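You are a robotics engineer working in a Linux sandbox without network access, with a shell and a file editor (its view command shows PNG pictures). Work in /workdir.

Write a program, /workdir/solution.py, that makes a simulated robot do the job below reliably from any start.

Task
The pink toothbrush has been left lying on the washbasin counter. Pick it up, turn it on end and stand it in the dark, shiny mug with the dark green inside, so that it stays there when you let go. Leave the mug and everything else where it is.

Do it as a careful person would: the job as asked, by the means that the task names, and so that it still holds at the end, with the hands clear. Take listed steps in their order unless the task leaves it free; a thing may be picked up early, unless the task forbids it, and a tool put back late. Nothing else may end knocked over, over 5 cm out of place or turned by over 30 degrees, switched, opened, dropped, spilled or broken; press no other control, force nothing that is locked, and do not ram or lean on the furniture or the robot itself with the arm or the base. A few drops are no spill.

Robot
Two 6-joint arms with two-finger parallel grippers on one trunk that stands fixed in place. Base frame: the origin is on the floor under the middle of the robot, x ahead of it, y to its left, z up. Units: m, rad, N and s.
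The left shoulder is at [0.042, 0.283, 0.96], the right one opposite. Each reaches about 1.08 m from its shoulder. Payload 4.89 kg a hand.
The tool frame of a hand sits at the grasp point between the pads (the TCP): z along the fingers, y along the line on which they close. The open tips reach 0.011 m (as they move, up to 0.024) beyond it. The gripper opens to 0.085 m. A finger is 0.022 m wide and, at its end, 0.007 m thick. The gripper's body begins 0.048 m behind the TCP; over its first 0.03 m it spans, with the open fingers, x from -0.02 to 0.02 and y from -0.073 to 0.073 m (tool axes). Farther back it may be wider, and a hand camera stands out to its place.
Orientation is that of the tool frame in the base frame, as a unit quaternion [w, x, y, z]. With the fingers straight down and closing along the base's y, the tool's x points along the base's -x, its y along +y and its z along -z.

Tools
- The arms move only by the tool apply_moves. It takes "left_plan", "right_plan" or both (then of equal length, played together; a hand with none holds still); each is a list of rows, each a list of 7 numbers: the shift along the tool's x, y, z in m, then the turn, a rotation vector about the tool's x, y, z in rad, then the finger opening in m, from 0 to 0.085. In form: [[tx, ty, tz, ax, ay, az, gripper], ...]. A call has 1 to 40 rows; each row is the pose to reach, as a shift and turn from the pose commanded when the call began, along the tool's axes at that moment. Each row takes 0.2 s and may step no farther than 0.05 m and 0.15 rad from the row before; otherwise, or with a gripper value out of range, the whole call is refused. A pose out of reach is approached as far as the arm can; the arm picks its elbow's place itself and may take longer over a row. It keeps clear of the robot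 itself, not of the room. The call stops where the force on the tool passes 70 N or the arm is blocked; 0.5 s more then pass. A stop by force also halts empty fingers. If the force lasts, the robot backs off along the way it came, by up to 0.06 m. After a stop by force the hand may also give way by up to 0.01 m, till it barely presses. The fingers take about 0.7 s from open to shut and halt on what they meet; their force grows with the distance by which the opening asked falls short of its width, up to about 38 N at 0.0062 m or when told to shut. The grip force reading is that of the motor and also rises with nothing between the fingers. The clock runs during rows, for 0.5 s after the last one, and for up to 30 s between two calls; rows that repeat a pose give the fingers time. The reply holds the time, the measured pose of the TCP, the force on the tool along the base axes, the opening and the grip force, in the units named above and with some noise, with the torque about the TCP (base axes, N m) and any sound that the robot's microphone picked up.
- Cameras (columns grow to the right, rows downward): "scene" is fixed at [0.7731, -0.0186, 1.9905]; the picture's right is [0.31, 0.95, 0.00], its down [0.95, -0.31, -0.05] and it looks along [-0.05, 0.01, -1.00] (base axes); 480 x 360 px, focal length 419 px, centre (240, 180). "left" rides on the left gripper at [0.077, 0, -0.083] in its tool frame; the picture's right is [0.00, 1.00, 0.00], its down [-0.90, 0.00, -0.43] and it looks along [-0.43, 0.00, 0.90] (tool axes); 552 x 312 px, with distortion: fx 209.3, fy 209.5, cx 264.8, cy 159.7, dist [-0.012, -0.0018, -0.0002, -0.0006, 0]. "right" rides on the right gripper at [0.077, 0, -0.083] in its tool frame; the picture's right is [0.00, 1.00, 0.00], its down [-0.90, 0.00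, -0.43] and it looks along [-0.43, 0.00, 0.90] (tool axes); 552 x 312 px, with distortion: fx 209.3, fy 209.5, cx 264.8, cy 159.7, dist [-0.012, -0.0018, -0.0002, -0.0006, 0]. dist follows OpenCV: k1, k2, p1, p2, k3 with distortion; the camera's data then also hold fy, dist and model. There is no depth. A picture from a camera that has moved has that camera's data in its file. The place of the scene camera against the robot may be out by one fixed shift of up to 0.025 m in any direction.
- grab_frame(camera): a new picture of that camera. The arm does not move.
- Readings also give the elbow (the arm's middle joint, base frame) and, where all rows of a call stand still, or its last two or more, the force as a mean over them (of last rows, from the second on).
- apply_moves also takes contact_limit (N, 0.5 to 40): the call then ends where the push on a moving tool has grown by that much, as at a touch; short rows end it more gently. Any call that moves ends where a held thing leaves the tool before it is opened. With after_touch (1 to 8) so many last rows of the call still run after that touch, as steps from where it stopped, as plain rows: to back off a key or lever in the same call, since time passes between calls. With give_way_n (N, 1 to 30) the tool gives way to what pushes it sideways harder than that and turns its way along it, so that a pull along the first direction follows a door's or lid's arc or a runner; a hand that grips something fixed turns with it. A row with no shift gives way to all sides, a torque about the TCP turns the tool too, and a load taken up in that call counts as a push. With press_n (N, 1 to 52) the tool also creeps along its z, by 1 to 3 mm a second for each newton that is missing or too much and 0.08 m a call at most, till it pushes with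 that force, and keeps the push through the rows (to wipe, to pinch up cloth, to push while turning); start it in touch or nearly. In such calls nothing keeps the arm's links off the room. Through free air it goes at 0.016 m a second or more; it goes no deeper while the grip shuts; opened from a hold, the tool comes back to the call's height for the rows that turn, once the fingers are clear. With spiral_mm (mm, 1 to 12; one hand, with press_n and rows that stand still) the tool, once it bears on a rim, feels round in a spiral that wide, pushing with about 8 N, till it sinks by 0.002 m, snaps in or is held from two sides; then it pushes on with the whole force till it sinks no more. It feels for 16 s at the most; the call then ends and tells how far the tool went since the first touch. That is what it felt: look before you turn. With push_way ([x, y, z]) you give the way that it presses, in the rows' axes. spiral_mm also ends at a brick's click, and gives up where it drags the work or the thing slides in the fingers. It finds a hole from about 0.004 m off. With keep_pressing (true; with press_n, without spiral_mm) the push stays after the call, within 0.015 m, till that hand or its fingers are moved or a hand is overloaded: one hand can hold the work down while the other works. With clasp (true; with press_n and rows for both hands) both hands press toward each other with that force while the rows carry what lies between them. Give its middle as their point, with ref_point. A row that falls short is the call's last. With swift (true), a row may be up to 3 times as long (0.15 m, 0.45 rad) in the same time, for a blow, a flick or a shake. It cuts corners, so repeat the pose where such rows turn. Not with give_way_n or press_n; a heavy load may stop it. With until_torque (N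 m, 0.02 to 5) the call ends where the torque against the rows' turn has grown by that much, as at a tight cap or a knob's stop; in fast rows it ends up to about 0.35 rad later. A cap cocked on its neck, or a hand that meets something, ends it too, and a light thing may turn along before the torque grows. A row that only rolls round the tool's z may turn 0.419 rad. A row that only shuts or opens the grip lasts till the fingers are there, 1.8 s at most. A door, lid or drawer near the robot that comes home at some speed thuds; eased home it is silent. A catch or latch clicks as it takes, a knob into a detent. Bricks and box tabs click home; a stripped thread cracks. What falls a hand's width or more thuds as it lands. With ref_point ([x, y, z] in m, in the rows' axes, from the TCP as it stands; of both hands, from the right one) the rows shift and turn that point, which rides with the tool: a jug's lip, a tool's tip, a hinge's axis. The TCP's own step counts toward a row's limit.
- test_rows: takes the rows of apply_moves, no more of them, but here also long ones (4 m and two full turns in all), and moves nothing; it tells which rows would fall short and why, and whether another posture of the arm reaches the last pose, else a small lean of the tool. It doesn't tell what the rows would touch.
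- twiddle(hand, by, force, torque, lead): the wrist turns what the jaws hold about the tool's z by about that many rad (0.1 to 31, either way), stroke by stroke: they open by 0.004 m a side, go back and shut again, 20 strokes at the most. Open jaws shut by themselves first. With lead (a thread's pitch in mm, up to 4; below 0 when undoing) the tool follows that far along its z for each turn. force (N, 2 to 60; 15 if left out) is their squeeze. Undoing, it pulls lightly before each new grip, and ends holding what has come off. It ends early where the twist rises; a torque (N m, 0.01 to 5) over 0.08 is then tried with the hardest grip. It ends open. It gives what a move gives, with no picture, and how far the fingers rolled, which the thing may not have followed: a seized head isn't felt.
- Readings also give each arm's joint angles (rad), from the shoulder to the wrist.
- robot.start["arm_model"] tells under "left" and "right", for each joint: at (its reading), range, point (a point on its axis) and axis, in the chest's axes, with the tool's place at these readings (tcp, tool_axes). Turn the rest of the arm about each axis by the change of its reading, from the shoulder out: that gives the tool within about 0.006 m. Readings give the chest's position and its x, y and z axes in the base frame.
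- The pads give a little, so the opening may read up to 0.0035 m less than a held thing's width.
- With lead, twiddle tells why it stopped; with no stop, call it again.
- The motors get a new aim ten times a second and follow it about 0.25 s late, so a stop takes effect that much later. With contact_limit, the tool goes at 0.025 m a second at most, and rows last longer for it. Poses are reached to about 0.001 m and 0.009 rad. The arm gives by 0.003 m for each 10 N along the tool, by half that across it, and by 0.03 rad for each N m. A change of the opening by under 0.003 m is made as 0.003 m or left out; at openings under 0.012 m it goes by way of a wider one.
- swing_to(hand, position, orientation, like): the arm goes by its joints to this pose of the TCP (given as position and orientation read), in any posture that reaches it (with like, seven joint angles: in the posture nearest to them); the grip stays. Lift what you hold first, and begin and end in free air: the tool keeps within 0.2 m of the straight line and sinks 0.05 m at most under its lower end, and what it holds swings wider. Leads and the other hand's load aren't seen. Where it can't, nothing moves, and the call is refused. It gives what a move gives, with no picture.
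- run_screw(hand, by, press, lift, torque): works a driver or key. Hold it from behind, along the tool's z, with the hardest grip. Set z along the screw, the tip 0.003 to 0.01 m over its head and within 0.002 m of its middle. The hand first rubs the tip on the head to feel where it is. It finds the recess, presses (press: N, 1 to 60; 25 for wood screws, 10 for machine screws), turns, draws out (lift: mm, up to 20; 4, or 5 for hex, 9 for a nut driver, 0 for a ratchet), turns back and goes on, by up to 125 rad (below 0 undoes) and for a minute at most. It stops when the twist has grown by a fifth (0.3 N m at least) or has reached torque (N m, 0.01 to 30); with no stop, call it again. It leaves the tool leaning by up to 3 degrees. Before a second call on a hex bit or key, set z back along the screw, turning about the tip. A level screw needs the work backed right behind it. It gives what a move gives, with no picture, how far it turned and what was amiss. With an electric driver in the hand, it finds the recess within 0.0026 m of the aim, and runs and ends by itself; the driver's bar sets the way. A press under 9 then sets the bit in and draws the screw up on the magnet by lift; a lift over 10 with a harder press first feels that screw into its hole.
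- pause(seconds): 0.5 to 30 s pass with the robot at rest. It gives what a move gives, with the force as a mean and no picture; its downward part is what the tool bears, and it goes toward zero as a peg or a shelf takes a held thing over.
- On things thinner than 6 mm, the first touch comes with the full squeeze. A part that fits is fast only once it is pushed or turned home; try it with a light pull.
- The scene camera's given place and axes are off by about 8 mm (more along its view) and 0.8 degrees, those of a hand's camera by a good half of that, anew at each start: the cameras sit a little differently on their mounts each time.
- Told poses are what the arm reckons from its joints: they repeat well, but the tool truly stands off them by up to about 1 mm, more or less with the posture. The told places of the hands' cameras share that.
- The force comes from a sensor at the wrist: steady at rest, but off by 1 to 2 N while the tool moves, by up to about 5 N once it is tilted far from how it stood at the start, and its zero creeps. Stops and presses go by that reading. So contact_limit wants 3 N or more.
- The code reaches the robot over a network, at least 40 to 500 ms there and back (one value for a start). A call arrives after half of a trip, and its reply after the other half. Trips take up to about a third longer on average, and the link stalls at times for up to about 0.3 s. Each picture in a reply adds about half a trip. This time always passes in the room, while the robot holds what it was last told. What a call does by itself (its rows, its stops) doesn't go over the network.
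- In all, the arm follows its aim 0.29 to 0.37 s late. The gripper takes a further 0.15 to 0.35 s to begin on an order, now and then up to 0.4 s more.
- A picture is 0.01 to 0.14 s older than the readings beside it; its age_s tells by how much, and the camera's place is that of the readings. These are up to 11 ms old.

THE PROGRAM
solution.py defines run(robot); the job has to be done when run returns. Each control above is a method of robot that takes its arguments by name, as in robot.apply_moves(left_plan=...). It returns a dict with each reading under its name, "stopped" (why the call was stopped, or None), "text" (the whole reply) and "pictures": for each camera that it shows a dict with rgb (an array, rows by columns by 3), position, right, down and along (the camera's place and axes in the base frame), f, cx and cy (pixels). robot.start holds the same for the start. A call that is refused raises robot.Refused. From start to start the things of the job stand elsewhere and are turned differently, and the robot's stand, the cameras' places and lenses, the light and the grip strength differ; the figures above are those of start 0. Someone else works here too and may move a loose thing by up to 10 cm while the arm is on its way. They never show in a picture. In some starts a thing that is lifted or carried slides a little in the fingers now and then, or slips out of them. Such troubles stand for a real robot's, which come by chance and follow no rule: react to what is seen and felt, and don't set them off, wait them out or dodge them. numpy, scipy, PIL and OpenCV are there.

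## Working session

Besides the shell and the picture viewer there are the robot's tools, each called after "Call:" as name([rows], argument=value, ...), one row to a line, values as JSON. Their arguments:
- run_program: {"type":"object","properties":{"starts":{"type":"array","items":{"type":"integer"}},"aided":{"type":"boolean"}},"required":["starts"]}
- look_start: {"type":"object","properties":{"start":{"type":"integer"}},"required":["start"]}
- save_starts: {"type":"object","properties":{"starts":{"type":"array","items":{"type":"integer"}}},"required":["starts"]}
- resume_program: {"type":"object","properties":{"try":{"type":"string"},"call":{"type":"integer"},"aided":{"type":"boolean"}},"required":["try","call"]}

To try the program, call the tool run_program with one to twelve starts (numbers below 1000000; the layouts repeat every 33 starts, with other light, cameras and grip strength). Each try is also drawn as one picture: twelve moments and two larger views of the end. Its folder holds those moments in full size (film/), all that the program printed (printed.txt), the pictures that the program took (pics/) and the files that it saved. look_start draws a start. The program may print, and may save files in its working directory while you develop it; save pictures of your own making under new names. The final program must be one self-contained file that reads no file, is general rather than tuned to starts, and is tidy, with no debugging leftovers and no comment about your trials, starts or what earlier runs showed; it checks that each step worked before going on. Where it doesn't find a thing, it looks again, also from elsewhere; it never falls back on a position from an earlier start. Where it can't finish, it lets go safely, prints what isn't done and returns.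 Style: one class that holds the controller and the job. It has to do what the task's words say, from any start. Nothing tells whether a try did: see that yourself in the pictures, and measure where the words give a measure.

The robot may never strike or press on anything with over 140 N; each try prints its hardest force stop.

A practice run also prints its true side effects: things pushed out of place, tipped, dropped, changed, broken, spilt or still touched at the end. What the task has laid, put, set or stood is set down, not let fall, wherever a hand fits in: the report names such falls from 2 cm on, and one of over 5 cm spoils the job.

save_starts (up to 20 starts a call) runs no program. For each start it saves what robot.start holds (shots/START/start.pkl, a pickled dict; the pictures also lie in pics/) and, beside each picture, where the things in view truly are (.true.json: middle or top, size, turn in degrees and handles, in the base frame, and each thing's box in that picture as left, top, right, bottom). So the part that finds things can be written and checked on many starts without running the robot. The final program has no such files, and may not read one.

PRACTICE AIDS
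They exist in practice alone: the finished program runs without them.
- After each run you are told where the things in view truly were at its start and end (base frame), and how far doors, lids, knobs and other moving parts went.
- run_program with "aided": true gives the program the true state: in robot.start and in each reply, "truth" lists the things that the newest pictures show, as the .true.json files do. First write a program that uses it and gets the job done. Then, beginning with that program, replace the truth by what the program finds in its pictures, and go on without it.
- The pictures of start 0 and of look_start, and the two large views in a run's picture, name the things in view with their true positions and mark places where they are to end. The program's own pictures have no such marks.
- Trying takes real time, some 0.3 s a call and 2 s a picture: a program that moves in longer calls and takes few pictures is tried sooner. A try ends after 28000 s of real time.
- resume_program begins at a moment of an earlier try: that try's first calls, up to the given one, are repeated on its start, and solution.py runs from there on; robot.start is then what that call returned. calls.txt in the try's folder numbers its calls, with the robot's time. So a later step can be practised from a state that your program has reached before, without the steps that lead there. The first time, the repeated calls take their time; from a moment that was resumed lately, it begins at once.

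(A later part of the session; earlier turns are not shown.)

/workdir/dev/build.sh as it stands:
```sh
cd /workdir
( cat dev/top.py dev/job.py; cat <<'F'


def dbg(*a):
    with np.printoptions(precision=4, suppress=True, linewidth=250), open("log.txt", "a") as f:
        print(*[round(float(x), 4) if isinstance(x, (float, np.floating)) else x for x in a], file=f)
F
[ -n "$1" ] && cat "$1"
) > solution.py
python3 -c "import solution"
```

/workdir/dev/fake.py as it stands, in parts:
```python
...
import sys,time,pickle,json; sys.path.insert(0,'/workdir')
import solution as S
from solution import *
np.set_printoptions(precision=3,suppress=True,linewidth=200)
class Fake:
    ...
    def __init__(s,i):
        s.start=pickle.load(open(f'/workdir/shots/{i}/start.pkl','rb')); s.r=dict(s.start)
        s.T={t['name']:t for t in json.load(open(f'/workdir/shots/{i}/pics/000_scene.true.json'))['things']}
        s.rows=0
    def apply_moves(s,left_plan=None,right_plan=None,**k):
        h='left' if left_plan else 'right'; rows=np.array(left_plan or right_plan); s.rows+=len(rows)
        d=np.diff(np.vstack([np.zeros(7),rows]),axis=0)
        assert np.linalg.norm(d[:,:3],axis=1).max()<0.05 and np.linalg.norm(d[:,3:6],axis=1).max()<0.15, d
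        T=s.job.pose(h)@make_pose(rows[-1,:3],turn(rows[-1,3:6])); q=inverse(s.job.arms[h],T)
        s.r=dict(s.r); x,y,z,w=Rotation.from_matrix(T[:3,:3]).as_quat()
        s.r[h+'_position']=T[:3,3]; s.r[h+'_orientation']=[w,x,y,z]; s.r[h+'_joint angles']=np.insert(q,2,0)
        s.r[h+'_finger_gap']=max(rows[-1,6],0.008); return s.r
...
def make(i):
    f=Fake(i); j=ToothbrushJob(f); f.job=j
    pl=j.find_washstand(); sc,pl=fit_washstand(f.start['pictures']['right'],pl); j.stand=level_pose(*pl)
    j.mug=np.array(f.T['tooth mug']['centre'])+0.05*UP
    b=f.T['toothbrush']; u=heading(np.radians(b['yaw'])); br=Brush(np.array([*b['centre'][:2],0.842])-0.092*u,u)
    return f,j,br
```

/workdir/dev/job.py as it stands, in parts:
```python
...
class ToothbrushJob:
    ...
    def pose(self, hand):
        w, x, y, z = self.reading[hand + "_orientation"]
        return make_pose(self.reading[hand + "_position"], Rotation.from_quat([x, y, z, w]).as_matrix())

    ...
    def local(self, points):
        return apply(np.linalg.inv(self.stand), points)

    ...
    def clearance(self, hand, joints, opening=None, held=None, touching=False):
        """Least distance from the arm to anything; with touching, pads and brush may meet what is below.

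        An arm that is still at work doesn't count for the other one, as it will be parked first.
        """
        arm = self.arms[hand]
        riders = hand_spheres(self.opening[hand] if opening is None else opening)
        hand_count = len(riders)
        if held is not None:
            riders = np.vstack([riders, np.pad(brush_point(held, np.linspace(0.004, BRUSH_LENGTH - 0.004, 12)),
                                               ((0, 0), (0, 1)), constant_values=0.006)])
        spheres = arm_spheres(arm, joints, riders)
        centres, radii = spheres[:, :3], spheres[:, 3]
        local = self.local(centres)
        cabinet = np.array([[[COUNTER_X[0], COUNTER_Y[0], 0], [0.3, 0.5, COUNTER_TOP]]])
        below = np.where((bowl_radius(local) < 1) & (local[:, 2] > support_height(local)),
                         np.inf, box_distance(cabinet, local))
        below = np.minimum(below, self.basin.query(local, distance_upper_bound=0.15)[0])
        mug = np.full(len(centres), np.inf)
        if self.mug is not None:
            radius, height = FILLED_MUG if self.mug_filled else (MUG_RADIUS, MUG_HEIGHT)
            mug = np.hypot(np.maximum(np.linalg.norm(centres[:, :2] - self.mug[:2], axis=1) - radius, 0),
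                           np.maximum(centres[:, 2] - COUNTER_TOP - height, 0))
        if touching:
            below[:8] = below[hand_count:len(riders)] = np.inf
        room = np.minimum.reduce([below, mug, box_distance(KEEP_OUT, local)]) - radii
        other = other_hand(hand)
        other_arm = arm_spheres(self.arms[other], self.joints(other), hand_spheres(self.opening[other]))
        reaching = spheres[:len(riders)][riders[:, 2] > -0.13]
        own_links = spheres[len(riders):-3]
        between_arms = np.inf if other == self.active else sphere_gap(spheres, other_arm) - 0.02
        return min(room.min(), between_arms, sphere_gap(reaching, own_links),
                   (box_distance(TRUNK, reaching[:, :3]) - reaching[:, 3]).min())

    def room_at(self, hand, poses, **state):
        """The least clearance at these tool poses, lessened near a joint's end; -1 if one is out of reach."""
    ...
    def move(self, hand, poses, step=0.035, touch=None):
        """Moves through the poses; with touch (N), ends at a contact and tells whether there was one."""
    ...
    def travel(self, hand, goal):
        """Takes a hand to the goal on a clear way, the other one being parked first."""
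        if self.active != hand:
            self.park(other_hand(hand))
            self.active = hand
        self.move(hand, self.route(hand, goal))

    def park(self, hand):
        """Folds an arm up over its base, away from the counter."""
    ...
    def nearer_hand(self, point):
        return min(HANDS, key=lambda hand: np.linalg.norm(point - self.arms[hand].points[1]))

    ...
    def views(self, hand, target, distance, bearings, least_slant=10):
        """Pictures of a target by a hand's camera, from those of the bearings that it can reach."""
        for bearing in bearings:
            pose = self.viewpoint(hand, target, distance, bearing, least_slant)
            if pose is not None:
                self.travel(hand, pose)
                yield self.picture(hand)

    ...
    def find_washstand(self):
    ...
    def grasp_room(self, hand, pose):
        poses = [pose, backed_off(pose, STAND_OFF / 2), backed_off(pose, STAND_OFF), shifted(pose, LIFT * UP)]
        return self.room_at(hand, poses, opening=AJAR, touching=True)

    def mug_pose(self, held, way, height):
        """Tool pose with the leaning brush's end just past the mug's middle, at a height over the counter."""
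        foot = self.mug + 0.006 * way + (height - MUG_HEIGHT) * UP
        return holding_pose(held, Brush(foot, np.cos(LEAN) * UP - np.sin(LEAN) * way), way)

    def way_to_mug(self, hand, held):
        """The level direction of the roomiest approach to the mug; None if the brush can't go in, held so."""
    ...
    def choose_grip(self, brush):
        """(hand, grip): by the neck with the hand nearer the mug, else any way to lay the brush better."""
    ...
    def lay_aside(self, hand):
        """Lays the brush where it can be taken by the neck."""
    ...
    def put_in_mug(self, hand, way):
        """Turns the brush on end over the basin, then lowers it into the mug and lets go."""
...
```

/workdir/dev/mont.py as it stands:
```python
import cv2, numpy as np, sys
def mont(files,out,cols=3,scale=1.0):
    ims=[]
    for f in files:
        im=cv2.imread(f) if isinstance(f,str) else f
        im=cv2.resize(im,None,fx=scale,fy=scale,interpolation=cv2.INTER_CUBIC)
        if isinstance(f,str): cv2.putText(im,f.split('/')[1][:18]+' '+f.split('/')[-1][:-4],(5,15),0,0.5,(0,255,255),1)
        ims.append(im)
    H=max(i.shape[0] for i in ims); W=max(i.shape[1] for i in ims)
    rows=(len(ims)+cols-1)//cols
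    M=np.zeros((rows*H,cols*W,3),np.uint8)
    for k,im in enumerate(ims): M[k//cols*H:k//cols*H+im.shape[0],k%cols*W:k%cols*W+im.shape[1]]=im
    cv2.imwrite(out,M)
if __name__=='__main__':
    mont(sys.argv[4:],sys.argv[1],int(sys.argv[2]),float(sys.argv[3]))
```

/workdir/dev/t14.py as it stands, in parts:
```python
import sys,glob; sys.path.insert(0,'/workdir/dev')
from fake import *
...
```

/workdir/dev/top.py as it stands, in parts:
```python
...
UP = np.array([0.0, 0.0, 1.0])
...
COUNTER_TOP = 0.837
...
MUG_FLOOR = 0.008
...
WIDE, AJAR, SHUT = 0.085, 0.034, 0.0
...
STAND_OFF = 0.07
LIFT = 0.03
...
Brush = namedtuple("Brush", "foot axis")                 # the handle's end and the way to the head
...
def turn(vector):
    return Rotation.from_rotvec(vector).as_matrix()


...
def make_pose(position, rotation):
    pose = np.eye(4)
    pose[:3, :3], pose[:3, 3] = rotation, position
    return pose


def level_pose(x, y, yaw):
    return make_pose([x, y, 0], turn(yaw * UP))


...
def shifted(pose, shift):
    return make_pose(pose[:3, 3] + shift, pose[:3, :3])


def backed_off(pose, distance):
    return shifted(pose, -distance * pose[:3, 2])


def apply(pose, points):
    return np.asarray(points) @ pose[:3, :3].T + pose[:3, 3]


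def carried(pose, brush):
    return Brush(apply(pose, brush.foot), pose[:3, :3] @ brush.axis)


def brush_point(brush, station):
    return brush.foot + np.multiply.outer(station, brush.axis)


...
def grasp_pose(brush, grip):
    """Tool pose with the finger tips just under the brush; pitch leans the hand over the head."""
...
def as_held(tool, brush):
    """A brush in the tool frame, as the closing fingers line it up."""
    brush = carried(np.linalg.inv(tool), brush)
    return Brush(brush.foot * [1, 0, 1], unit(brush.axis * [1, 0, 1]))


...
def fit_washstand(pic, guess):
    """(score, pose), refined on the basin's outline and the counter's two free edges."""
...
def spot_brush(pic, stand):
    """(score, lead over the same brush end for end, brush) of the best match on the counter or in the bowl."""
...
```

```bash
cd /workdir && python3 - <<'E'
t=open('dev/job.py').read()
def rep(a,b):
    global t
    assert t.count(a)==1,(t.count(a),a)
    t=t.replace(a,b)
rep("        hand_count = len(riders)\n","")
rep("            below[:8] = below[hand_count:len(riders)] = np.inf\n","            below[:8] = np.inf\n")
rep("with touching, pads and brush may meet what is below.","with touching, the pads may meet what is below.")
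open('dev/job.py','w').write(t)
t=open('dev/fake.py').read()
rep("    pl=j.find_washstand(); sc,pl=fit_washstand(f.start['pictures']['right'],pl); j.stand=level_pose(*pl)\n","    j.find_washstand(); sc,j.stand=fit_washstand(f.start['pictures']['right'],j.stand)\n")
rep("        s.rows=0\n","        s.rows=0; s.carry=[]\n")
rep("        T=s.job.pose(h)@","""        if s.job.held is not None:
            for r in rows: s.carry.append(s.job.local(apply(s.job.pose(h)@make_pose(r[:3],turn(r[3:6])),brush_point(s.job.held,0.08))))
        if k.get('contact_limit') and s.job.held is not None and getattr(s,'touch',False):
            rows=rows*0.4; s.r=dict(s.r,stopped='force')
        else: s.r=dict(s.r,stopped=None)
        T=s.job.pose(h)@""")
t=t.replace("import solution as S\n","import solution as S\nS.dbg=lambda *a:None\n")
open('dev/fake.py','w').write(t)
E
bash dev/build.sh
cat > dev/t7.py <<'E'
import sys; sys.path.insert(0,'/workdir/dev')
from fake import *
from multiprocessing import Pool
def pick(j,br):
    h,g=j.choose_grip(br); G=grasp_pose(br,g)
    o=' | %s st %.3f p%.0f r%.0f s%.0f side %d room %.3f'%(h,g.station,np.degrees(g.pitch),np.degrees(g.roll),np.degrees(g.skew),g.camera_side,j.grasp_room(h,G))
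    j.opening[h]=AJAR; j.travel(h,backed_off(G,STAND_OFF)); j.move(h,[G]); j.held=j.gripped=as_held(G,br); j.opening[h]=0; j.move(h,[shifted(G,LIFT*UP)])
    return h,o
def carry(f):
    c=np.array(f.carry); f.carry=[]
    return ' [n %d top %.3f xmin %.3f ymin %.3f]'%(len(c),c[:,2].max()-COUNTER_TOP,c[:,0].min(),c[:,1].min())
def survey(j):
    P=j.nearer_hand(j.mug); next(j.views(P,apply(j.stand,[-0.05,-0.05,COUNTER_TOP]),0.38,(0,0.4,-0.4)))
def play(f,j,br):
    out=''
    j.follow_grip=j.confirm_mug=lambda *a:True
    j.picture=lambda c:None
    try:
        for k in range(3):
            survey(j)
            h,o=pick(j,br); out+=o
            way=j.way_to_mug(h,j.held)
            if way is not None: break
            held=j.held; rec=[]; lg=j.let_go
            j.let_go=lambda h:(rec.append(carried(j.pose(h),held)),lg(h))
            f.touch=True; j.lay_aside(h); f.touch=False; j.let_go=lg; br=rec[0]; br=Brush(br.foot*[1,1,0]+0.842*UP,br.axis); out+=carry(f)
        out+=' way %.0f room %.3f'%(np.degrees(np.arctan2(way[1],way[0])),j.room_at(h,[j.mug_pose(j.held,way,MUG_FLOOR)],opening=AJAR))
        j.put_in_mug(h,way); out+=carry(f)
        out+=' views %d'%len(list(j.views(j.nearer_hand(j.mug), j.mug, 0.27, (0.6, -0.5, 0.0), least_slant=35)))
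        j.park(j.active)
    except Setback as e: out+=' FAIL %s'%e
    return out
def one(i):
    f,j,br=make(i); t=time.process_time()
    return '%d %s rows %d %.1fs'%(i,play(f,j,br),f.rows,time.process_time()-t)
if __name__=='__main__':
    for o in Pool(4).imap(one,range(33)): print(o)
E
nproc; OMP_NUM_THREADS=1 python3 dev/t7.py
```

```text
2
0  | left st 0.080 p0 r0 s0 side 1 room 0.024 [n 43 top 0.035 xmin -0.153 ymin -0.340] | left st 0.128 p35 r0 s0 side 1 room 0.024 way -5 room 0.011 [n 87 top 0.207 xmin -0.125 ymin -0.322] views 2 rows 287 2.3s
1  | left st 0.080 p0 r0 s0 side 1 room 0.024 [n 41 top 0.035 xmin -0.159 ymin -0.342] | left st 0.128 p35 r0 s0 side 1 room 0.024 way -6 room 0.011 [n 80 top 0.240 xmin -0.118 ymin -0.312] views 2 rows 254 1.9s
2  | left st 0.080 p0 r0 s0 side 1 room 0.024 [n 41 top 0.035 xmin -0.122 ymin -0.353] | left st 0.128 p30 r0 s0 side 1 room 0.025 way -3 room 0.010 [n 83 top 0.302 xmin -0.122 ymin -0.288] views 3 rows 289 2.1s
3  | left st 0.080 p0 r0 s0 side 1 room 0.024 [n 33 top 0.035 xmin -0.122 ymin -0.288] | left st 0.128 p30 r0 s0 side 1 room 0.025 way -3 room 0.010 [n 83 top 0.301 xmin -0.122 ymin -0.288] views 3 rows 282 2.1s
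4  | left st 0.080 p0 r0 s0 side 1 room 0.024 [n 42 top 0.035 xmin -0.118 ymin -0.360] | left st 0.128 p35 r0 s0 side 1 room 0.024 way -5 room 0.011 [n 80 top 0.240 xmin -0.118 ymin -0.312] views 2 rows 263 2.1s
5  | left st 0.128 p35 r0 s6 side 1 room 0.024 way -3 room 0.011 [n 90 top 0.240 xmin -0.095 ymin -0.367] views 3 rows 212 1.0s
6  | left st 0.128 p30 r0 s0 side 1 room 0.020 way -3 room 0.010 [n 81 top 0.240 xmin -0.147 ymin -0.332] views 3 rows 203 1.2s
7  | left st 0.080 p0 r0 s0 side 1 room 0.024 [n 29 top 0.035 xmin -0.128 ymin -0.341] | left st 0.128 p30 r0 s0 side 1 room 0.025 way -2 room 0.010 [n 83 top 0.302 xmin -0.122 ymin -0.288] views 3 rows 283 2.6s
8  | right st 0.110 p0 r-10 s0 side 1 room 0.011 [n 33 top 0.074 xmin -0.118 ymin -0.334] | left st 0.128 p35 r0 s0 side 1 room 0.024 way -9 room 0.011 [n 77 top 0.207 xmin -0.173 ymin -0.312] views 3 rows 323 2.3s
9  | left st 0.128 p35 r0 s0 side 1 room 0.024 way -3 room 0.011 [n 81 top 0.240 xmin -0.147 ymin -0.263] views 3 rows 199 1.1s
10  | left st 0.080 p0 r0 s0 side 1 room 0.024 [n 36 top 0.035 xmin -0.122 ymin -0.360] | left st 0.128 p30 r0 s0 side 1 room 0.025 way -2 room 0.010 [n 83 top 0.302 xmin -0.122 ymin -0.288] views 3 rows 284 2.6s
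11  | right st 0.128 p30 r0 s0 side 1 room 0.021 way -27 room 0.010 [n 82 top 0.240 xmin -0.133 ymin -0.366] views 3 rows 199 1.2s
12  | left st 0.080 p0 r0 s0 side 1 room 0.024 [n 38 top 0.035 xmin -0.151 ymin -0.288] | left st 0.128 p30 r0 s0 side 1 room 0.025 way -1 room 0.010 [n 83 top 0.293 xmin -0.122 ymin -0.288] views 3 rows 272 2.8s
13  | left st 0.080 p0 r0 s0 side 1 room 0.022 [n 36 top 0.035 xmin -0.122 ymin -0.366] | left st 0.128 p30 r0 s0 side 1 room 0.025 way -3 room 0.010 [n 83 top 0.301 xmin -0.122 ymin -0.288] views 3 rows 287 2.5s
14  | left st 0.128 p35 r0 s0 side 1 room 0.024 way -2 room 0.011 [n 81 top 0.240 xmin -0.140 ymin -0.347] views 3 rows 188 1.2s
15  | left st 0.080 p0 r0 s0 side 1 room 0.024 [n 41 top 0.035 xmin -0.175 ymin -0.322] | left st 0.128 p35 r0 s0 side 1 room 0.024 way 2 room 0.011 [n 88 top 0.207 xmin -0.194 ymin -0.322] views 3 rows 304 3.1s
16  | left st 0.128 p35 r0 s-6 side 1 room 0.018 way 3 room 0.011 [n 82 top 0.207 xmin -0.184 ymin -0.242] views 3 rows 209 1.1s
17  | left st 0.080 p0 r0 s0 side 1 room 0.024 [n 39 top 0.035 xmin -0.122 ymin -0.297] | left st 0.128 p30 r0 s0 side 1 room 0.025 way -2 room 0.010 [n 83 top 0.302 xmin -0.122 ymin -0.288] views 3 rows 286 2.6s
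18  | left st 0.080 p0 r0 s0 side 1 room 0.024 [n 36 top 0.035 xmin -0.159 ymin -0.366] | left st 0.128 p35 r0 s0 side 1 room 0.024 way -2 room 0.011 [n 80 top 0.240 xmin -0.118 ymin -0.312] views 3 rows 265 2.5s
19  | left st 0.128 p35 r0 s-6 side 1 room 0.012 way -3 room 0.011 [n 83 top 0.240 xmin -0.087 ymin -0.346] views 3 rows 207 1.1s
20  | left st 0.128 p35 r0 s0 side 1 room 0.024 way -2 room 0.011 [n 86 top 0.330 xmin -0.152 ymin -0.344] views 3 rows 203 1.5s
21  | left st 0.128 p30 r0 s6 side 1 room 0.025 way -7 room 0.010 [n 81 top 0.240 xmin -0.160 ymin -0.326] views 2 rows 180 1.1s
22  | right st 0.080 p0 r0 s0 side 1 room 0.024 [n 31 top 0.035 xmin -0.069 ymin -0.363] | left st 0.128 p35 r0 s0 side 1 room 0.024 way -6 room 0.011 [n 83 top 0.240 xmin -0.092 ymin -0.334] views 2 rows 330 2.2s
23  | left st 0.128 p35 r0 s0 side 1 room 0.024 way -3 room 0.011 [n 82 top 0.240 xmin -0.095 ymin -0.338] views 3 rows 198 1.1s
24  | left st 0.128 p35 r0 s0 side 1 room 0.024 way -5 room 0.011 [n 81 top 0.239 xmin -0.098 ymin -0.318] views 3 rows 197 1.0s
25  | left st 0.128 p35 r0 s0 side 1 room 0.024 way -5 room 0.011 [n 83 top 0.240 xmin -0.140 ymin -0.290] views 3 rows 209 1.0s
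26  | left st 0.080 p0 r0 s0 side 1 room 0.024 [n 35 top 0.035 xmin -0.122 ymin -0.348] | left st 0.128 p30 r0 s0 side 1 room 0.025 way -3 room 0.010 [n 83 top 0.303 xmin -0.122 ymin -0.288] views 3 rows 282 2.6s
27  | left st 0.128 p35 r0 s6 side 1 room 0.024 way -5 room 0.011 [n 89 top 0.240 xmin -0.101 ymin -0.260] views 2 rows 203 1.0s
28  | left st 0.128 p35 r0 s0 side 1 room 0.024 way -7 room 0.011 [n 79 top 0.207 xmin -0.182 ymin -0.299] views 3 rows 204 1.3s
29  | left st 0.080 p0 r0 s0 side 1 room 0.024 [n 44 top 0.035 xmin -0.133 ymin -0.334] | left st 0.128 p35 r0 s0 side 1 room 0.024 way -5 room 0.011 [n 80 top 0.240 xmin -0.118 ymin -0.312] views 2 rows 264 2.2s
30  | left st 0.128 p35 r0 s0 side 1 room 0.024 way -5 room 0.011 [n 83 top 0.240 xmin -0.119 ymin -0.340] views 2 rows 193 1.0s
31  | left st 0.080 p0 r0 s0 side 1 room 0.024 [n 46 top 0.035 xmin -0.153 ymin -0.327] | left st 0.128 p35 r0 s0 side 1 room 0.024 way -6 room 0.011 [n 81 top 0.240 xmin -0.118 ymin -0.312] views 2 rows 259 2.1s
32  | right st 0.080 p0 r0 s0 side 1 room 0.024 [n 30 top 0.035 xmin -0.069 ymin -0.336] | left st 0.128 p35 r0 s0 side 1 room 0.024 way -5 room 0.011 [n 90 top 0.240 xmin -0.104 ymin -0.326] views 2 rows 358 2.1s
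```

```bash
cd /workdir && bash dev/build.sh && ls runs
```

```text
003_start2
004_start9
005_start14
005_start2
005_start9
006_start0
006_start1
006_start10
006_start11
006_start12
006_start14
006_start3
006_start4
006_start5
006_start6
006_start7
006_start8
007_start9
```

Call:
run_program(starts=[3,14,10])

```text
start 3: the program ran to its end; ended at 90 s after 57 calls; force stops 0; side effects: none; picture: runs/008_start3/film.png
truly, at the start (base frame, m): toothbrush middle [0.662, -0.245, 0.844], turned -89.0 degrees; tooth mug middle [1.079, 0.238, 0.887], turned 135.0 degrees; hair oil vial middle [0.826, -0.42, 0.976], turned 135.0 degrees; hair oil vial middle [0.847, -0.399, 0.976], turned 105.0 degrees; toothbrush dish middle [0.762, -0.38, 0.859], turned -141.0 degrees; hair oil vial middle [0.894, -0.351, 0.976], turned 75.0 degrees; bath cleaner bottle middle [0.527, -0.607, 0.946], turned -150.0 degrees; hair oil vial middle [0.916, -0.33, 0.976], turned 45.0 degrees; hair oil vial middle [0.944, -0.302, 0.976], turned 15.0 degrees
truly, at the end (base frame, m): toothbrush middle [1.056, 0.24, 0.917], turned 177.0 degrees; tooth mug middle [1.079, 0.238, 0.887], turned 135.0 degrees; bleach bottle cap middle [0.406, -0.742, 1.113], turned -165.0 degrees; bath cleaner bottle cap middle [0.527, -0.607, 1.058], turned -150.0 degrees; tile cleaner trigger middle [0.533, -0.666, 1.059], turned to -0.0 degrees (shut 0.0, open 22.0); bleach bottle middle [0.406, -0.742, 0.974], turned -165.0 degrees; tile cleaner spray middle [0.513, -0.686, 0.97], turned -135.0 degrees; bath cleaner bottle middle [0.527, -0.607, 0.946], turned -150.0 degrees
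truly, parts that move: basin tap turns from 0 (shut) to 28 (open) degrees: -0 at the start, -0 to -0 on the way, -0 at the end; vanity top drawer slides from 0 (shut) to 160 (open) mm: 0 at the start, 0 to 0 on the way, 0 at the end; hair clip jaw turns from 0 (shut) to 45 (open) degrees: -0 at the start, -0 to -0 on the way, -0 at the end; full flush button slides from 0 (shut) to 8 (open) mm: -0 at the start, -0 to -0 on the way, -0 at the end; tile cleaner trigger turns from 0 (shut) to 22 (open) degrees: -0 at the start, -0 to -0 on the way, -0 at the end
The toothbrush stands in the mug.

start 14: the program ran to its end; ended at 85 s after 44 calls; force stops 0; side effects: none; picture: runs/008_start14/film.png
truly, at the start (base frame, m): toothbrush middle [0.564, -0.202, 0.844], turned 26.0 degrees; tooth mug middle [1.079, 0.238, 0.887], turned 135.0 degrees
truly, at the end (base frame, m): toothbrush middle [1.055, 0.239, 0.915], turned -174.0 degrees; tooth mug middle [1.079, 0.238, 0.887], turned 135.0 degrees; bleach bottle cap middle [0.406, -0.742, 1.113], turned -165.0 degrees; bath cleaner bottle cap middle [0.527, -0.607, 1.058], turned -150.0 degrees; tile cleaner trigger middle [0.533, -0.666, 1.059], turned to -0.0 degrees (shut 0.0, open 22.0); bleach bottle middle [0.406, -0.742, 0.974], turned -165.0 degrees; tile cleaner spray middle [0.513, -0.686, 0.97], turned -135.0 degrees; bath cleaner bottle middle [0.527, -0.607, 0.946], turned -150.0 degrees
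truly, parts that move: basin tap turns from 0 (shut) to 28 (open) degrees: -0 at the start, -0 to -0 on the way, -0 at the end; vanity top drawer slides from 0 (shut) to 160 (open) mm: 0 at the start, 0 to 0 on the way, 0 at the end; tile cleaner trigger turns from 0 (shut) to 22 (open) degrees: -0 at the start, -0 to -0 on the way, -0 at the end
Setback: the brush is not where it was seen.
The toothbrush stands in the mug.

start 10: the program ran to its end; ended at 113 s after 56 calls; force stops 0; side effects: none; picture: runs/008_start10/film.png
truly, at the start (base frame, m): toothbrush middle [0.606, -0.284, 0.844], turned -69.0 degrees; tooth mug middle [1.079, 0.238, 0.887], turned 135.0 degrees; bath cleaner bottle cap middle [0.527, -0.607, 1.058], turned -150.0 degrees; hair oil vial middle [0.826, -0.42, 0.976], turned 135.0 degrees; hair oil vial middle [0.847, -0.399, 0.976], turned 105.0 degrees; toothbrush dish middle [0.762, -0.38, 0.859], turned -141.0 degrees; hair oil vial middle [0.894, -0.351, 0.976], turned 75.0 degrees
truly, at the end (base frame, m): toothbrush middle [1.058, 0.241, 0.917], turned 175.0 degrees; tooth mug middle [1.079, 0.238, 0.887], turned 135.0 degrees; bleach bottle cap middle [0.406, -0.742, 1.113], turned -165.0 degrees; bath cleaner bottle cap middle [0.527, -0.607, 1.058], turned -150.0 degrees; tile cleaner trigger middle [0.533, -0.666, 1.059], turned to -0.0 degrees (shut 0.0, open 22.0); bleach bottle middle [0.406, -0.742, 0.974], turned -165.0 degrees; tile cleaner spray middle [0.513, -0.686, 0.97], turned -135.0 degrees; bath cleaner bottle middle [0.527, -0.607, 0.946], turned -150.0 degrees
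truly, parts that move: tile cleaner trigger turns from 0 (shut) to 22 (open) degrees: -0 at the start, -0 to -0 on the way, -0 at the end; basin tap turns from 0 (shut) to 28 (open) degrees: -0 at the start, -0 to -0 on the way, -0 at the end; vanity top drawer slides from 0 (shut) to 160 (open) mm: 0 at the start, 0 to 0 on the way, 0 at the end; full flush button slides from 0 (shut) to 8 (open) mm: -0 at the start, -0 to -0 on the way, -0 at the end
The toothbrush stands in the mug.
```

```bash
cd /workdir && cut -c1-230 runs/008_start3/log.txt; echo; grep -v '^send' runs/008_start14/log.txt | cut -c1-230; echo; grep -v '^send' runs/008_start10/log.txt | cut -c1-230
```

```text
rough stand scene 0.9935 [ 0.8736 -0.066 ]
mug 0.8381 [1.0601 0.2347 0.937 ]
send right 13 {} None [ 0.3059 -0.5919  1.2797] err [ 0.0002  0.0002 -0.0003] gap 0.0851 F [0.4, 0.2, 0.1] 3.9
send left 13 {} None [ 0.7406 -0.0257  1.1089] err [-0.0009 -0.0001 -0.0003] gap 0.0851 F [-0.3, 1.3, -0.2] 7.3
hand stand 0.8994 [ 0.9035 -0.0626] {'left': [np.float64(-0.00175)], 'right': []}
mug 0.8858 [1.0788 0.235  0.937 ]
brush 1.1559 0.2114 Brush(foot=array([ 0.6642, -0.1484,  0.8461]), axis=array([ 0.0231, -0.9997,  0.    ]))
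grip left Grip(station=0.08, pitch=np.float64(0.0), roll=np.float64(0.0), skew=0.0, camera_side=1)
send left 10 {} None [ 0.6663 -0.2315  0.9321] err [ 0.0003 -0.0001  0.0001] gap 0.0339 F [0.0, 0.0, -0.8] 11.9
close 1.179 0.347 Brush(foot=array([ 0.6609, -0.1528,  0.842 ]), axis=array([ 0.0237, -0.9997,  0.    ])) [-0.0033 -0.0014  0.    ]
send left 4 {} None [ 0.6628 -0.2325  0.8839] err [-0.      0.0003 -0.0001] gap 0.0339 F [-0.3, 0.5, 0.2] 14.2
send left 5 {'contact_limit': 4} None [ 0.6629 -0.2331  0.8673] err [ 0.0001 -0.0003  0.0003] gap 0.0339 F [-0.5, -0.1, -0.4] 15.8
send left 8 {'contact_limit': 4} stopped in row 6 (left hand): the force on the tool changed by as much as was asked; the commanded pose now lies on the row's line, as far along as the tool got [ 0.6633 -0.2331  0.8603] err [ 0.00
touch at 0.0017
send left 2 {} None [ 0.6634 -0.2329  0.8614] err [0.0001 0.0002 0.0001] gap 0.0339 F [-0.4, 0.4, -0.1] 18.6
send left 3 {} None [ 0.6634 -0.2329  0.8615] err [0.     0.     0.0001] gap 0.0131 F [-0.2, 0.7, 0.5] 20.4
rows [ 55 278] [ 52.6601 281.2289]
send left 4 {} None [ 0.6631 -0.2329  0.8907] err [-0.0003  0.     -0.0008] gap 0.0131 F [-0.3, -0.3, -0.4] 22.0
rows [ 55 278] [ 52.6817 281.2327]
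send left 7 {} None [ 0.6134 -0.1807  0.8927] err [-0.0003 -0.0001  0.0007] gap 0.0131 F [0.2, 0.6, -0.7] 24.3
rows [ 51 276] [ 52.659  281.2295]
send left 2 {} None [ 0.6134 -0.1808  0.8773] err [-0.0003 -0.0002  0.0003] gap 0.0131 F [-0.4, 0.3, -0.6] 25.5
rows [ 51 276] [ 52.6503 281.2245]
send left 22 {'contact_limit': 4} stopped in row 11 (left hand): the force on the tool changed by as much as was asked; the commanded pose now lies on the row's line, as far along as the tool got [ 0.6138 -0.1811  0.8617] err [ 0.
send left 3 {} None [ 0.6138 -0.1811  0.8617] err [0. 0. 0.] gap 0.0339 F [-0.8, -0.2, 0.1] 30.1
send left 5 {} None [ 0.6144 -0.1804  0.9318] err [0.0005 0.0006 0.0001] gap 0.0339 F [0.0, 0.5, -0.5] 31.7
mug 0.026 [ 0.6013 -0.2051  0.937 ]
mug 0.8254 [1.0888 0.2394 0.937 ]
send left 16 {} None [ 0.7703 -0.0249  1.1091] err [-0.0003 -0.0011 -0.0001] gap 0.0339 F [-0.2, 0.5, 0.1] 35.9
hand stand 0.8417 [ 0.903  -0.0622] {'left': [np.float64(-0.00175), np.float64(-0.00175), np.float64(-0.00175), np.float64(-0.002), np.float64(-0.002), np.float64(-0.002), np.float64(-0.002), np.float64(-0.002), np.float64(-0.002)
mug 0.8976 [1.0787 0.2349 0.937 ]
brush 1.1444 0.3222 Brush(foot=array([ 0.6681, -0.105 ,  0.8598]), axis=array([-0.5705, -0.8213,  0.    ]))
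grip left Grip(station=0.128, pitch=np.float64(0.5235987755982988), roll=0.0, skew=np.float64(0.0), camera_side=1)
send left 17 {} None [ 0.569  -0.2522  0.926 ] err [-0.0006 -0.0007  0.0011] gap 0.0339 F [0.3, 1.1, -0.6] 41.4
close 1.043 0.2167 Brush(foot=array([ 0.6624, -0.1121,  0.842 ]), axis=array([-0.5725, -0.8199,  0.    ])) [-0.0016  0.0035  0.    ]
send left 4 {} None [ 0.5818 -0.2276  0.8838] err [0.0004 0.0005 0.0005] gap 0.0339 F [0.2, 0.4, 0.6] 43.8
send left 5 {'contact_limit': 4} None [ 0.587  -0.2195  0.8687] err [-0.0007 -0.0005 -0.0006] gap 0.0339 F [0.3, -0.1, 0.5] 45.5
send left 8 {'contact_limit': 4} stopped in row 7 (left hand): the force on the tool changed by as much as was asked; the commanded pose now lies on the row's line, as far along as the tool got [ 0.588  -0.219   0.8629] err [0.000
touch at 0.0014
send left 2 {} None [ 0.5879 -0.2189  0.8638] err [-0.0001  0.0001 -0.0001] gap 0.0339 F [0.5, 0.6, 0.4] 48.4
send left 3 {} None [ 0.5879 -0.219   0.8639] err [ 0.     -0.0001  0.0001] gap 0.0115 F [0.8, 0.3, 0.3] 50.0
rows [ 24 255] [ 19.6752 255.777 ]
send left 4 {} None [ 0.5877 -0.2188  0.8937] err [-0.0002  0.0002 -0.0002] gap 0.0115 F [0.4, 0.3, -0.4] 51.5
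rows [ 24 254] [ 19.641  255.7883]
send left 13 {} None [ 0.6894 -0.2874  1.1283] err [0.0015 0.0012 0.0003] gap 0.0112 F [1.0, 3.2, 0.9] 55.2
send left 13 {} None [ 0.7721 -0.0732  1.0003] err [-0.0007  0.      0.    ] gap 0.0112 F [2.0, 3.5, 1.3] 58.6
rows [ 24 251] [ 19.6978 255.7809]
confirm mug scene 0.835 [1.0896 0.2381 0.937 ] [0.0109 0.0032 0.    ]
send left 15 {} None [1.0258 0.2376 1.0839] err [ 0.0005  0.0001 -0.0014] gap 0.0109 F [1.4, 3.5, 1.2] 62.6
rows [ 20 246] [ 19.6772 255.7828]
send left 13 {'contact_limit': 4} None [1.025  0.2377 1.0254] err [-0.0003  0.0002  0.0001] gap 0.0109 F [1.9, 3.4, 1.8] 66.0
confirm mug left 0.8114 [1.0882 0.238  0.937 ] [0.0095 0.0031 0.    ]
send left 12 {'contact_limit': 4} None [1.0258 0.2373 0.9753] err [ 0.0005 -0.0002  0.    ] gap 0.0109 F [2.1, 3.4, 1.7] 69.2
send left 14 {'contact_limit': 4} stopped in row 13 (left hand): the force on the tool changed by as much as was asked; the commanded pose now lies on the row's line, as far along as the tool got [1.0245 0.2375 0.9625] err [-0.000
foot at [1.0846 0.2347 0.0076]
send left 3 {} None [1.025  0.2384 0.9626] err [0.0005 0.0009 0.0001] gap 0.0336 F [2.5, 4.2, 1.4] 74.2
send left 5 {} None [0.9566 0.2415 0.9778] err [-0.0002 -0.0004 -0.0001] gap 0.0336 F [2.6, 3.6, 0.8] 75.8
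send left 15 {} None [0.9448 0.2197 1.4227] err [0.0021 0.001  0.0004] gap 0.0336 F [2.5, 3.7, 2.3] 79.7
send left 14 {} None [0.9894 0.195  1.0814] err [-0.0005 -0.0002 -0.0006] gap 0.0336 F [0.8, 1.6, 0.3] 83.1
standing 0.5765 [0.0023 0.0035 0.    ] 0.9935
send left 13 {} None [0.6185 0.41   1.1894] err [-0.0003  0.0003  0.0007] gap 0.0336 F [0.2, -0.3, -0.1] 86.7
send left 12 {} None [0.3063 0.5916 1.2805] err [ 0.0006 -0.0005  0.0005] gap 0.0336 F [-0.5, -0.1, -0.8] 89.7

rough stand scene 1.0129 [ 0.9043 -0.0536]
mug 0.7199 [1.0912 0.2454 0.937 ]
hand stand 0.7557 [ 0.9039 -0.0607] {'left': [np.float64(0.0025)], 'right': []}
mug 0.8438 [1.079  0.2365 0.937 ]
brush 1.0849 0.1314 Brush(foot=array([ 0.4815, -0.2657,  0.8052]), axis=array([0.8818, 0.4715, 0.    ]))
grip left Grip(station=0.128, pitch=np.float64(0.6108652381980153), roll=0.0, skew=np.float64(0.0), camera_side=1)
close 0.9582 0.1566 Brush(foot=array([ 0.6423, -0.1902,  0.842 ]), axis=array([-0.8879, -0.46  ,  0.    ])) [0.1466 0.0504 0.    ]
SETBACK the brush is not where it was seen
mug 0.007 [ 0.541  -0.1339  0.937 ]
mug 0.7162 [1.0868 0.2403 0.937 ]
hand stand 0.7885 [ 0.9035 -0.0615] {'left': [np.float64(0.0025), np.float64(0.0025), np.float64(0.0025), np.float64(0.0025), np.float64(0.0025), np.float64(0.0025)], 'right': []}
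mug 0.8437 [1.0786 0.2361 0.937 ]
brush 1.1757 0.2059 Brush(foot=array([ 0.5115, -0.2642,  0.8359]), axis=array([0.8859, 0.464 , 0.    ]))
grip left Grip(station=0.128, pitch=np.float64(0.6108652381980153), roll=0.0, skew=np.float64(0.10471975511965978), camera_side=1)
close 1.0399 0.0761 Brush(foot=array([ 0.5078, -0.2616,  0.842 ]), axis=array([0.8848, 0.466 , 0.    ])) [-0.0058 -0.0018  0.    ]
touch at 0.0017
rows [ 35 247] [ 32.0794 257.6221]
rows [ 35 247] [ 32.0676 257.6388]
rows [ 36 246] [ 32.085  257.6418]
confirm mug scene 0.7194 [1.0871 0.2394 0.937 ] [0.0085 0.0033 0.    ]
rows [ 38 248] [ 32.0785 257.6374]
confirm mug left 0.831 [1.088  0.2386 0.937 ] [0.0093 0.0025 0.    ]
foot at [1.0855 0.2359 0.0065]
standing 0.5268 [0.0043 0.0042 0.    ] 0.9958

rough stand scene 0.9089 [ 0.8772 -0.0657]
mug 0.5734 [1.0709 0.239  0.937 ]
hand stand 0.8417 [ 0.8984 -0.0668] {'left': [np.float64(-0.0075)], 'right': []}
mug 0.8146 [1.0809 0.2353 0.937 ]
brush 1.1075 0.1339 Brush(foot=array([ 0.5777, -0.1906,  0.8537]), axis=array([ 0.3454, -0.9385,  0.    ]))
grip left Grip(station=0.08, pitch=np.float64(0.0), roll=np.float64(0.0), skew=0.0, camera_side=1)
close 1.1525 0.2756 Brush(foot=array([ 0.5739, -0.1986,  0.842 ]), axis=array([ 0.3523, -0.9359,  0.    ])) [-0.0013  0.0023  0.    ]
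touch at 0.0019
rows [ 51 284] [ 52.6921 281.2376]
rows [ 44 281] [ 52.6734 281.2296]
rows [ 44 280] [ 52.6465 281.2483]
rows [ 44 280] [ 52.6584 281.2734]
mug 0.0291 [ 0.5936 -0.2094  0.937 ]
mug 0.5765 [1.0887 0.2394 0.937 ]
hand stand 0.8262 [ 0.8995 -0.0674] {'left': [np.float64(-0.0075), np.float64(-0.0075), np.float64(-0.0075), np.float64(-0.00775), np.float64(-0.0075), np.float64(-0.0075), np.float64(-0.0075), np.float64(-0.0075), np.float64(-0.0
mug 0.8206 [1.0807 0.2348 0.937 ]
brush 1.1385 0.2514 Brush(foot=array([ 0.6605, -0.1143,  0.8489]), axis=array([-0.5779, -0.8161,  0.    ]))
grip left Grip(station=0.128, pitch=np.float64(0.5235987755982988), roll=0.0, skew=np.float64(0.0), camera_side=1)
close 1.1063 0.2054 Brush(foot=array([ 0.6562, -0.1128,  0.842 ]), axis=array([-0.5654, -0.8248,  0.    ])) [-0.0026  0.0057  0.    ]
touch at 0.0018
rows [ 21 259] [ 19.6712 255.765 ]
rows [ 21 259] [ 19.6873 255.7776]
rows [ 16 250] [ 19.6817 255.755 ]
confirm mug scene 0.5794 [1.0909 0.2379 0.937 ] [0.0102 0.0031 0.    ]
rows [ 16 251] [ 19.6539 255.7636]
confirm mug left 0.7929 [1.0837 0.2376 0.937 ] [0.003  0.0028 0.    ]
foot at [1.0854 0.2343 0.0094]
standing 0.5169 [0.0019 0.0019 0.    ] 0.9989
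```

View /workdir/runs/008_start3/film.png

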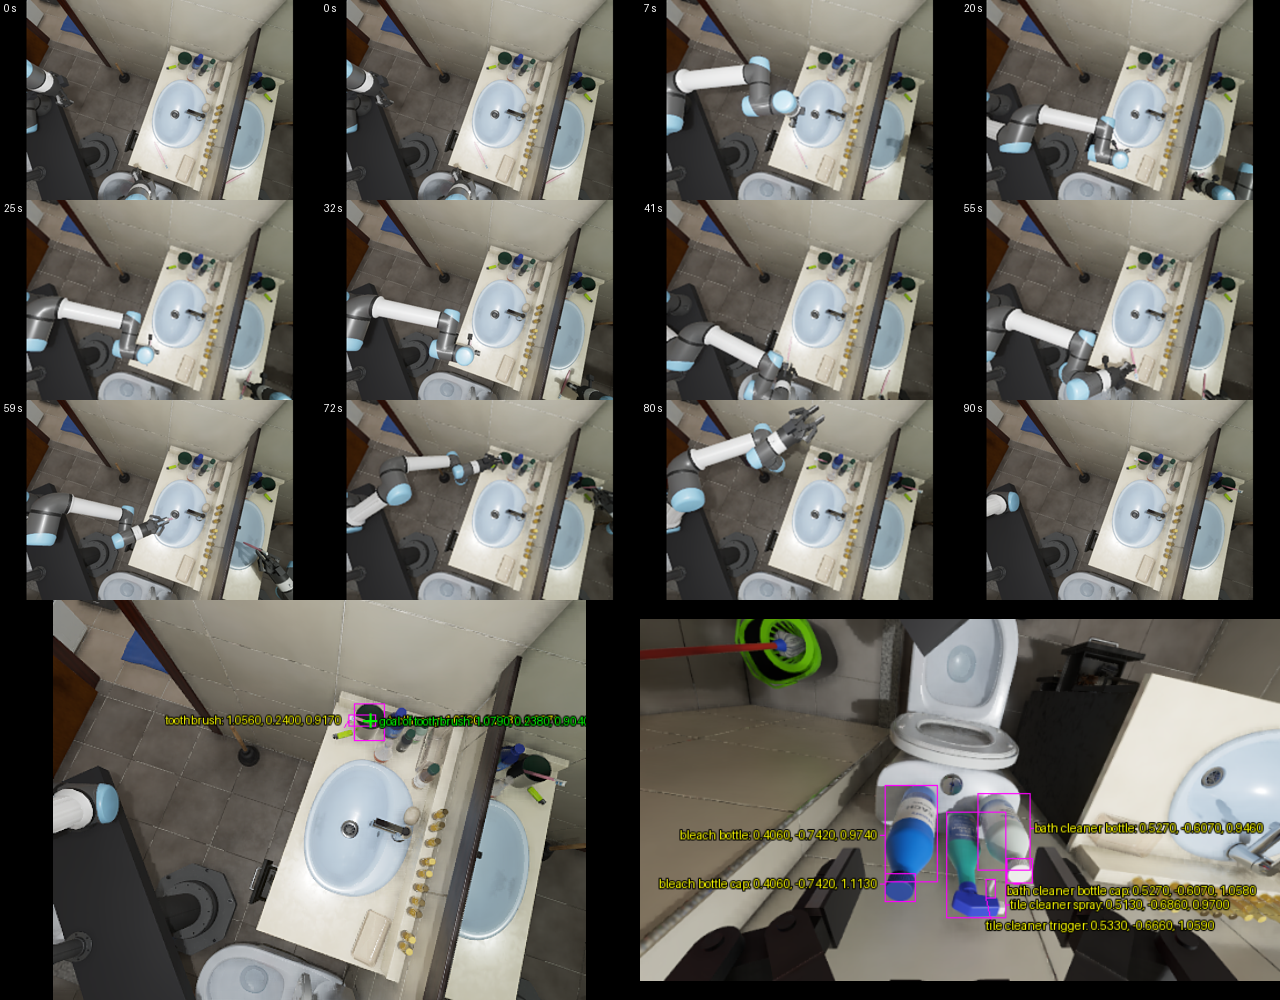

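```bash
cd /workdir && ls runs/008_start14/pics | grep png | tr '\n' ' '; cat dev/util.py; python3 dev/mont.py /tmp/m.png 2 1.3 $(ls runs/008_start14/pics/*left.png | sed -n '2p;3p;5p;6p')
```

```text
000_left.png 000_right.png 000_scene.png 001_scene.png 002_scene.png 006_left.png 007_left.png 008_left.png 011_left.png 016_left.png 017_scene.png 019_left.png 020_left.png 021_left.png 024_left.png 032_left.png 035_left.png 039_left.png 040_scene.png 042_left.png 045_left.png 053_left.png import cv2, numpy as np, json, pickle
def loadpic(path):
    d=json.load(open(path.replace('.png','.json')))
    for k in ('position','right','down','along'): d[k]=np.array(d[k])
    d['rgb']=cv2.imread(path)[...,::-1].copy()
    return d
def project(p,P):
    d=P-p['position']; z=d@p['along']; x=(d@p['right'])/z; y=(d@p['down'])/z
    k=p.get('dist',[0]*5); r2=x*x+y*y; s=1+k[0]*r2+k[1]*r2*r2
    return np.stack([p['cx']+p['f']*x*s, p['cy']+p.get('fy',p['f'])*y*s],-1)
```

View /tmp/m.png

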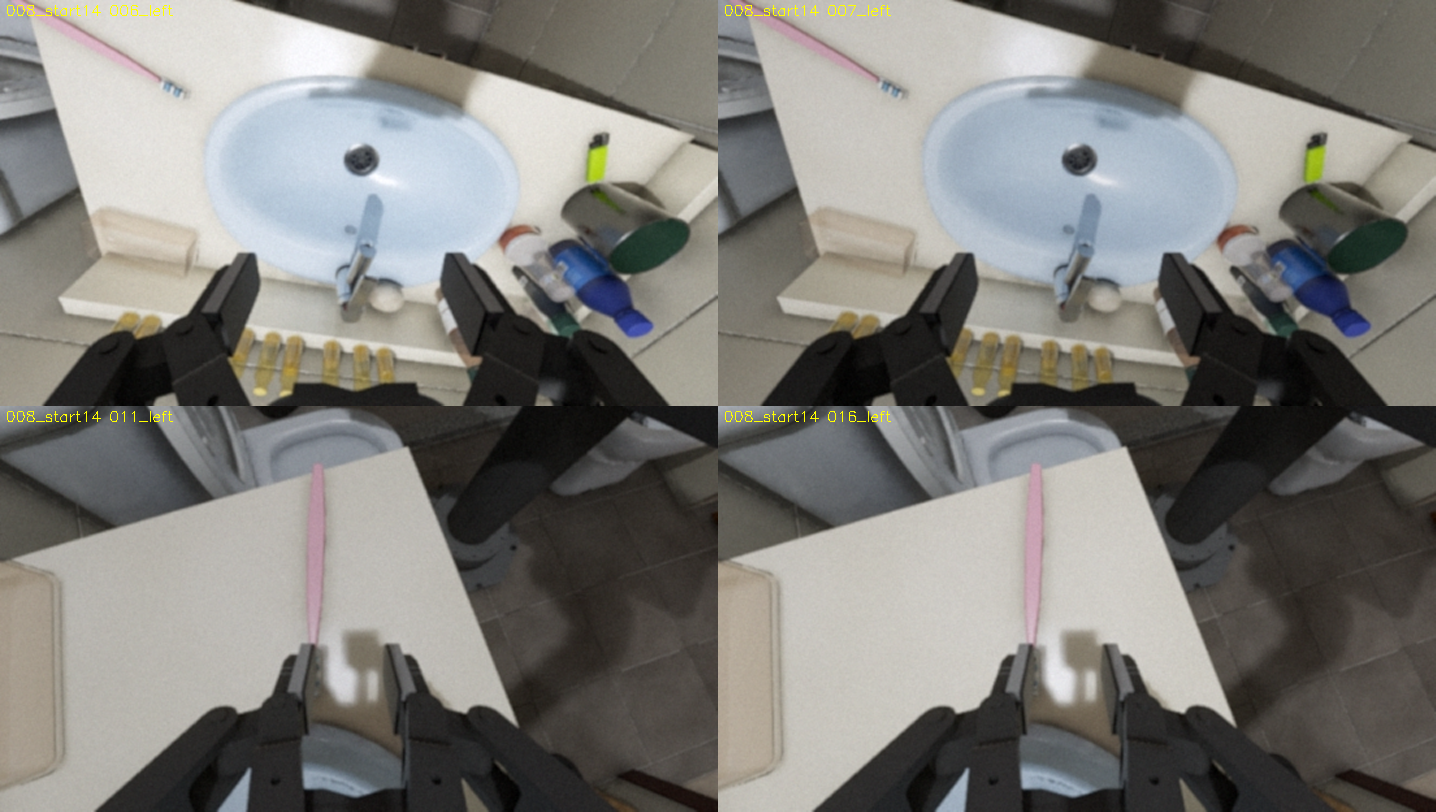

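```bash
cd /workdir && for k in '^brush' '^close'; do echo $k; grep -h "$k" runs/00[5-8]*/log.txt | awk '{printf "%.2f/%.2f ", $2,$3}'; echo; done; cat > dev/t15.py <<'E'
import sys; sys.path.insert(0,'/workdir/dev')
from fake import *
for i in range(40):
    f,j,br=make(i); o='%d'%i
    for c in ('scene','right','left'):
        pic=f.start['pictures'][c]
        st=fit_washstand(pic,j.stand)[1] if c=='scene' else j.stand
        s,l,b=spot_brush(pic,st)
        o+='  %s %.2f %+.2f'%(c,s,l*np.sign(b.axis@br.axis)) if s>0.5 else '  %s    -     '%c
    print(o)
E
OMP_NUM_THREADS=1 python3 dev/t15.py | paste - - 
```

```text
^brush
1.16/0.20 1.20/0.24 0.95/0.21 1.17/0.30 1.10/0.13 1.19/0.37 1.16/0.24 0.21/0.07 0.89/0.18 1.12/0.13 0.95/0.22 1.18/0.25 1.09/0.14 1.16/0.21 1.18/0.23 0.65/0.01 1.16/0.18 0.63/0.02 0.99/0.03 1.14/0.27 0.99/0.01 0.86/0.15 1.11/0.16 0.85/0.07 1.17/0.22 1.15/0.26 1.10/0.18 1.11/0.13 1.14/0.25 1.08/0.13 1.18/0.21 1.16/0.21 1.14/0.32 
^close
1.10/0.19 1.12/0.19 0.86/0.02 1.10/0.14 1.13/0.25 1.12/0.20 1.13/0.20 1.11/0.14 1.12/0.17 0.96/0.10 1.08/0.16 1.19/0.23 1.17/0.37 1.13/0.19 1.18/0.31 0.99/0.03 1.18/0.21 1.04/0.10 1.15/0.19 1.16/0.32 1.05/0.15 1.08/0.23 1.12/0.24 1.10/0.18 1.16/0.22 1.15/0.28 1.11/0.21 0.96/0.16 1.04/0.08 1.18/0.35 1.04/0.22 
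0  scene 1.15 +0.33  right 1.11 +0.34  left 0.93 +0.16	1  scene 1.04 +0.17  right 0.99 +0.21  left 1.09 +0.27
2  scene 1.13 +0.35  right 1.02 +0.33  left 1.06 +0.32	3  scene 0.87 +0.20  right 1.13 +0.19  left 0.96 +0.18
4  scene 1.00 +0.14  right 0.93 +0.21  left 1.00 +0.14	5  scene 0.89 +0.03  right 1.05 +0.15  left 1.09 +0.16
6  scene 0.97 +0.19  right 0.74 +0.29  left 0.98 +0.20	7  scene 0.94 +0.05  right 1.06 +0.19  left 0.94 +0.02
8  scene 1.09 +0.26  right 1.05 +0.17  left 1.03 +0.11	9  scene 1.14 +0.20  right 1.04 +0.19  left    -     
10  scene 1.12 +0.18  right 1.15 +0.24  left 0.51 +0.01	11  scene 0.95 +0.27  right 0.73 +0.09  left 0.85 +0.13
12  scene 1.16 +0.25  right 1.12 +0.23  left 1.05 +0.15	13  scene 0.89 -0.04  right 1.10 +0.23  left 0.98 +0.13
14  scene 1.13 +0.19  right 0.99 +0.21  left 0.97 +0.04	15  scene 1.12 +0.28  right 1.07 +0.28  left 1.07 +0.37
16  scene 1.08 +0.36  right 1.14 +0.39  left 1.13 +0.38	17  scene 1.15 +0.21  right 1.16 +0.21  left 1.05 +0.15
18  scene 1.09 +0.25  right    -       left 0.98 +0.16	19  scene 1.14 +0.19  right 1.10 +0.18  left 1.03 +0.15
20  scene 0.99 +0.06  right 0.88 +0.17  left 0.92 +0.02	21  scene 1.01 +0.21  right 1.01 +0.17  left 0.98 +0.13
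22  scene 0.95 +0.12  right 0.97 +0.12  left 0.62 +0.13	23  scene 1.14 +0.34  right 1.03 +0.25  left 1.05 +0.18
24  scene 1.12 +0.26  right 1.13 +0.23  left 1.01 +0.12	25  scene 1.09 +0.19  right 1.11 +0.21  left 1.12 +0.21
26  scene 0.93 +0.07  right 1.16 +0.22  left    -     	27  scene 1.12 +0.19  right 1.12 +0.19  left 1.08 +0.16
28  scene 1.07 +0.15  right 1.09 +0.15  left 1.01 +0.13	29  scene 1.02 +0.19  right 1.05 +0.26  left 0.96 +0.08
30  scene 1.16 +0.22  right 1.05 +0.20  left 1.14 +0.23	31  scene 1.11 +0.31  right 0.94 +0.18  left 1.05 +0.17
32  scene 0.98 +0.12  right 1.15 +0.22  left 1.14 +0.23	33  scene 1.12 +0.28  right    -       left 0.93 +0.17
34  scene 1.13 +0.19  right 0.84 +0.20  left 1.01 +0.15	35  scene 1.01 +0.14  right 1.05 +0.22  left 0.98 +0.13
36  scene 1.15 +0.21  right 1.06 +0.23  left 1.04 +0.16	37  scene 1.11 +0.19  right 0.96 +0.16  left 1.00 +0.14
38  scene 0.87 -0.01  right 1.09 +0.21  left    -     	39  scene 1.05 +0.19  right 0.74 +0.20  left 1.00 +0.13
```

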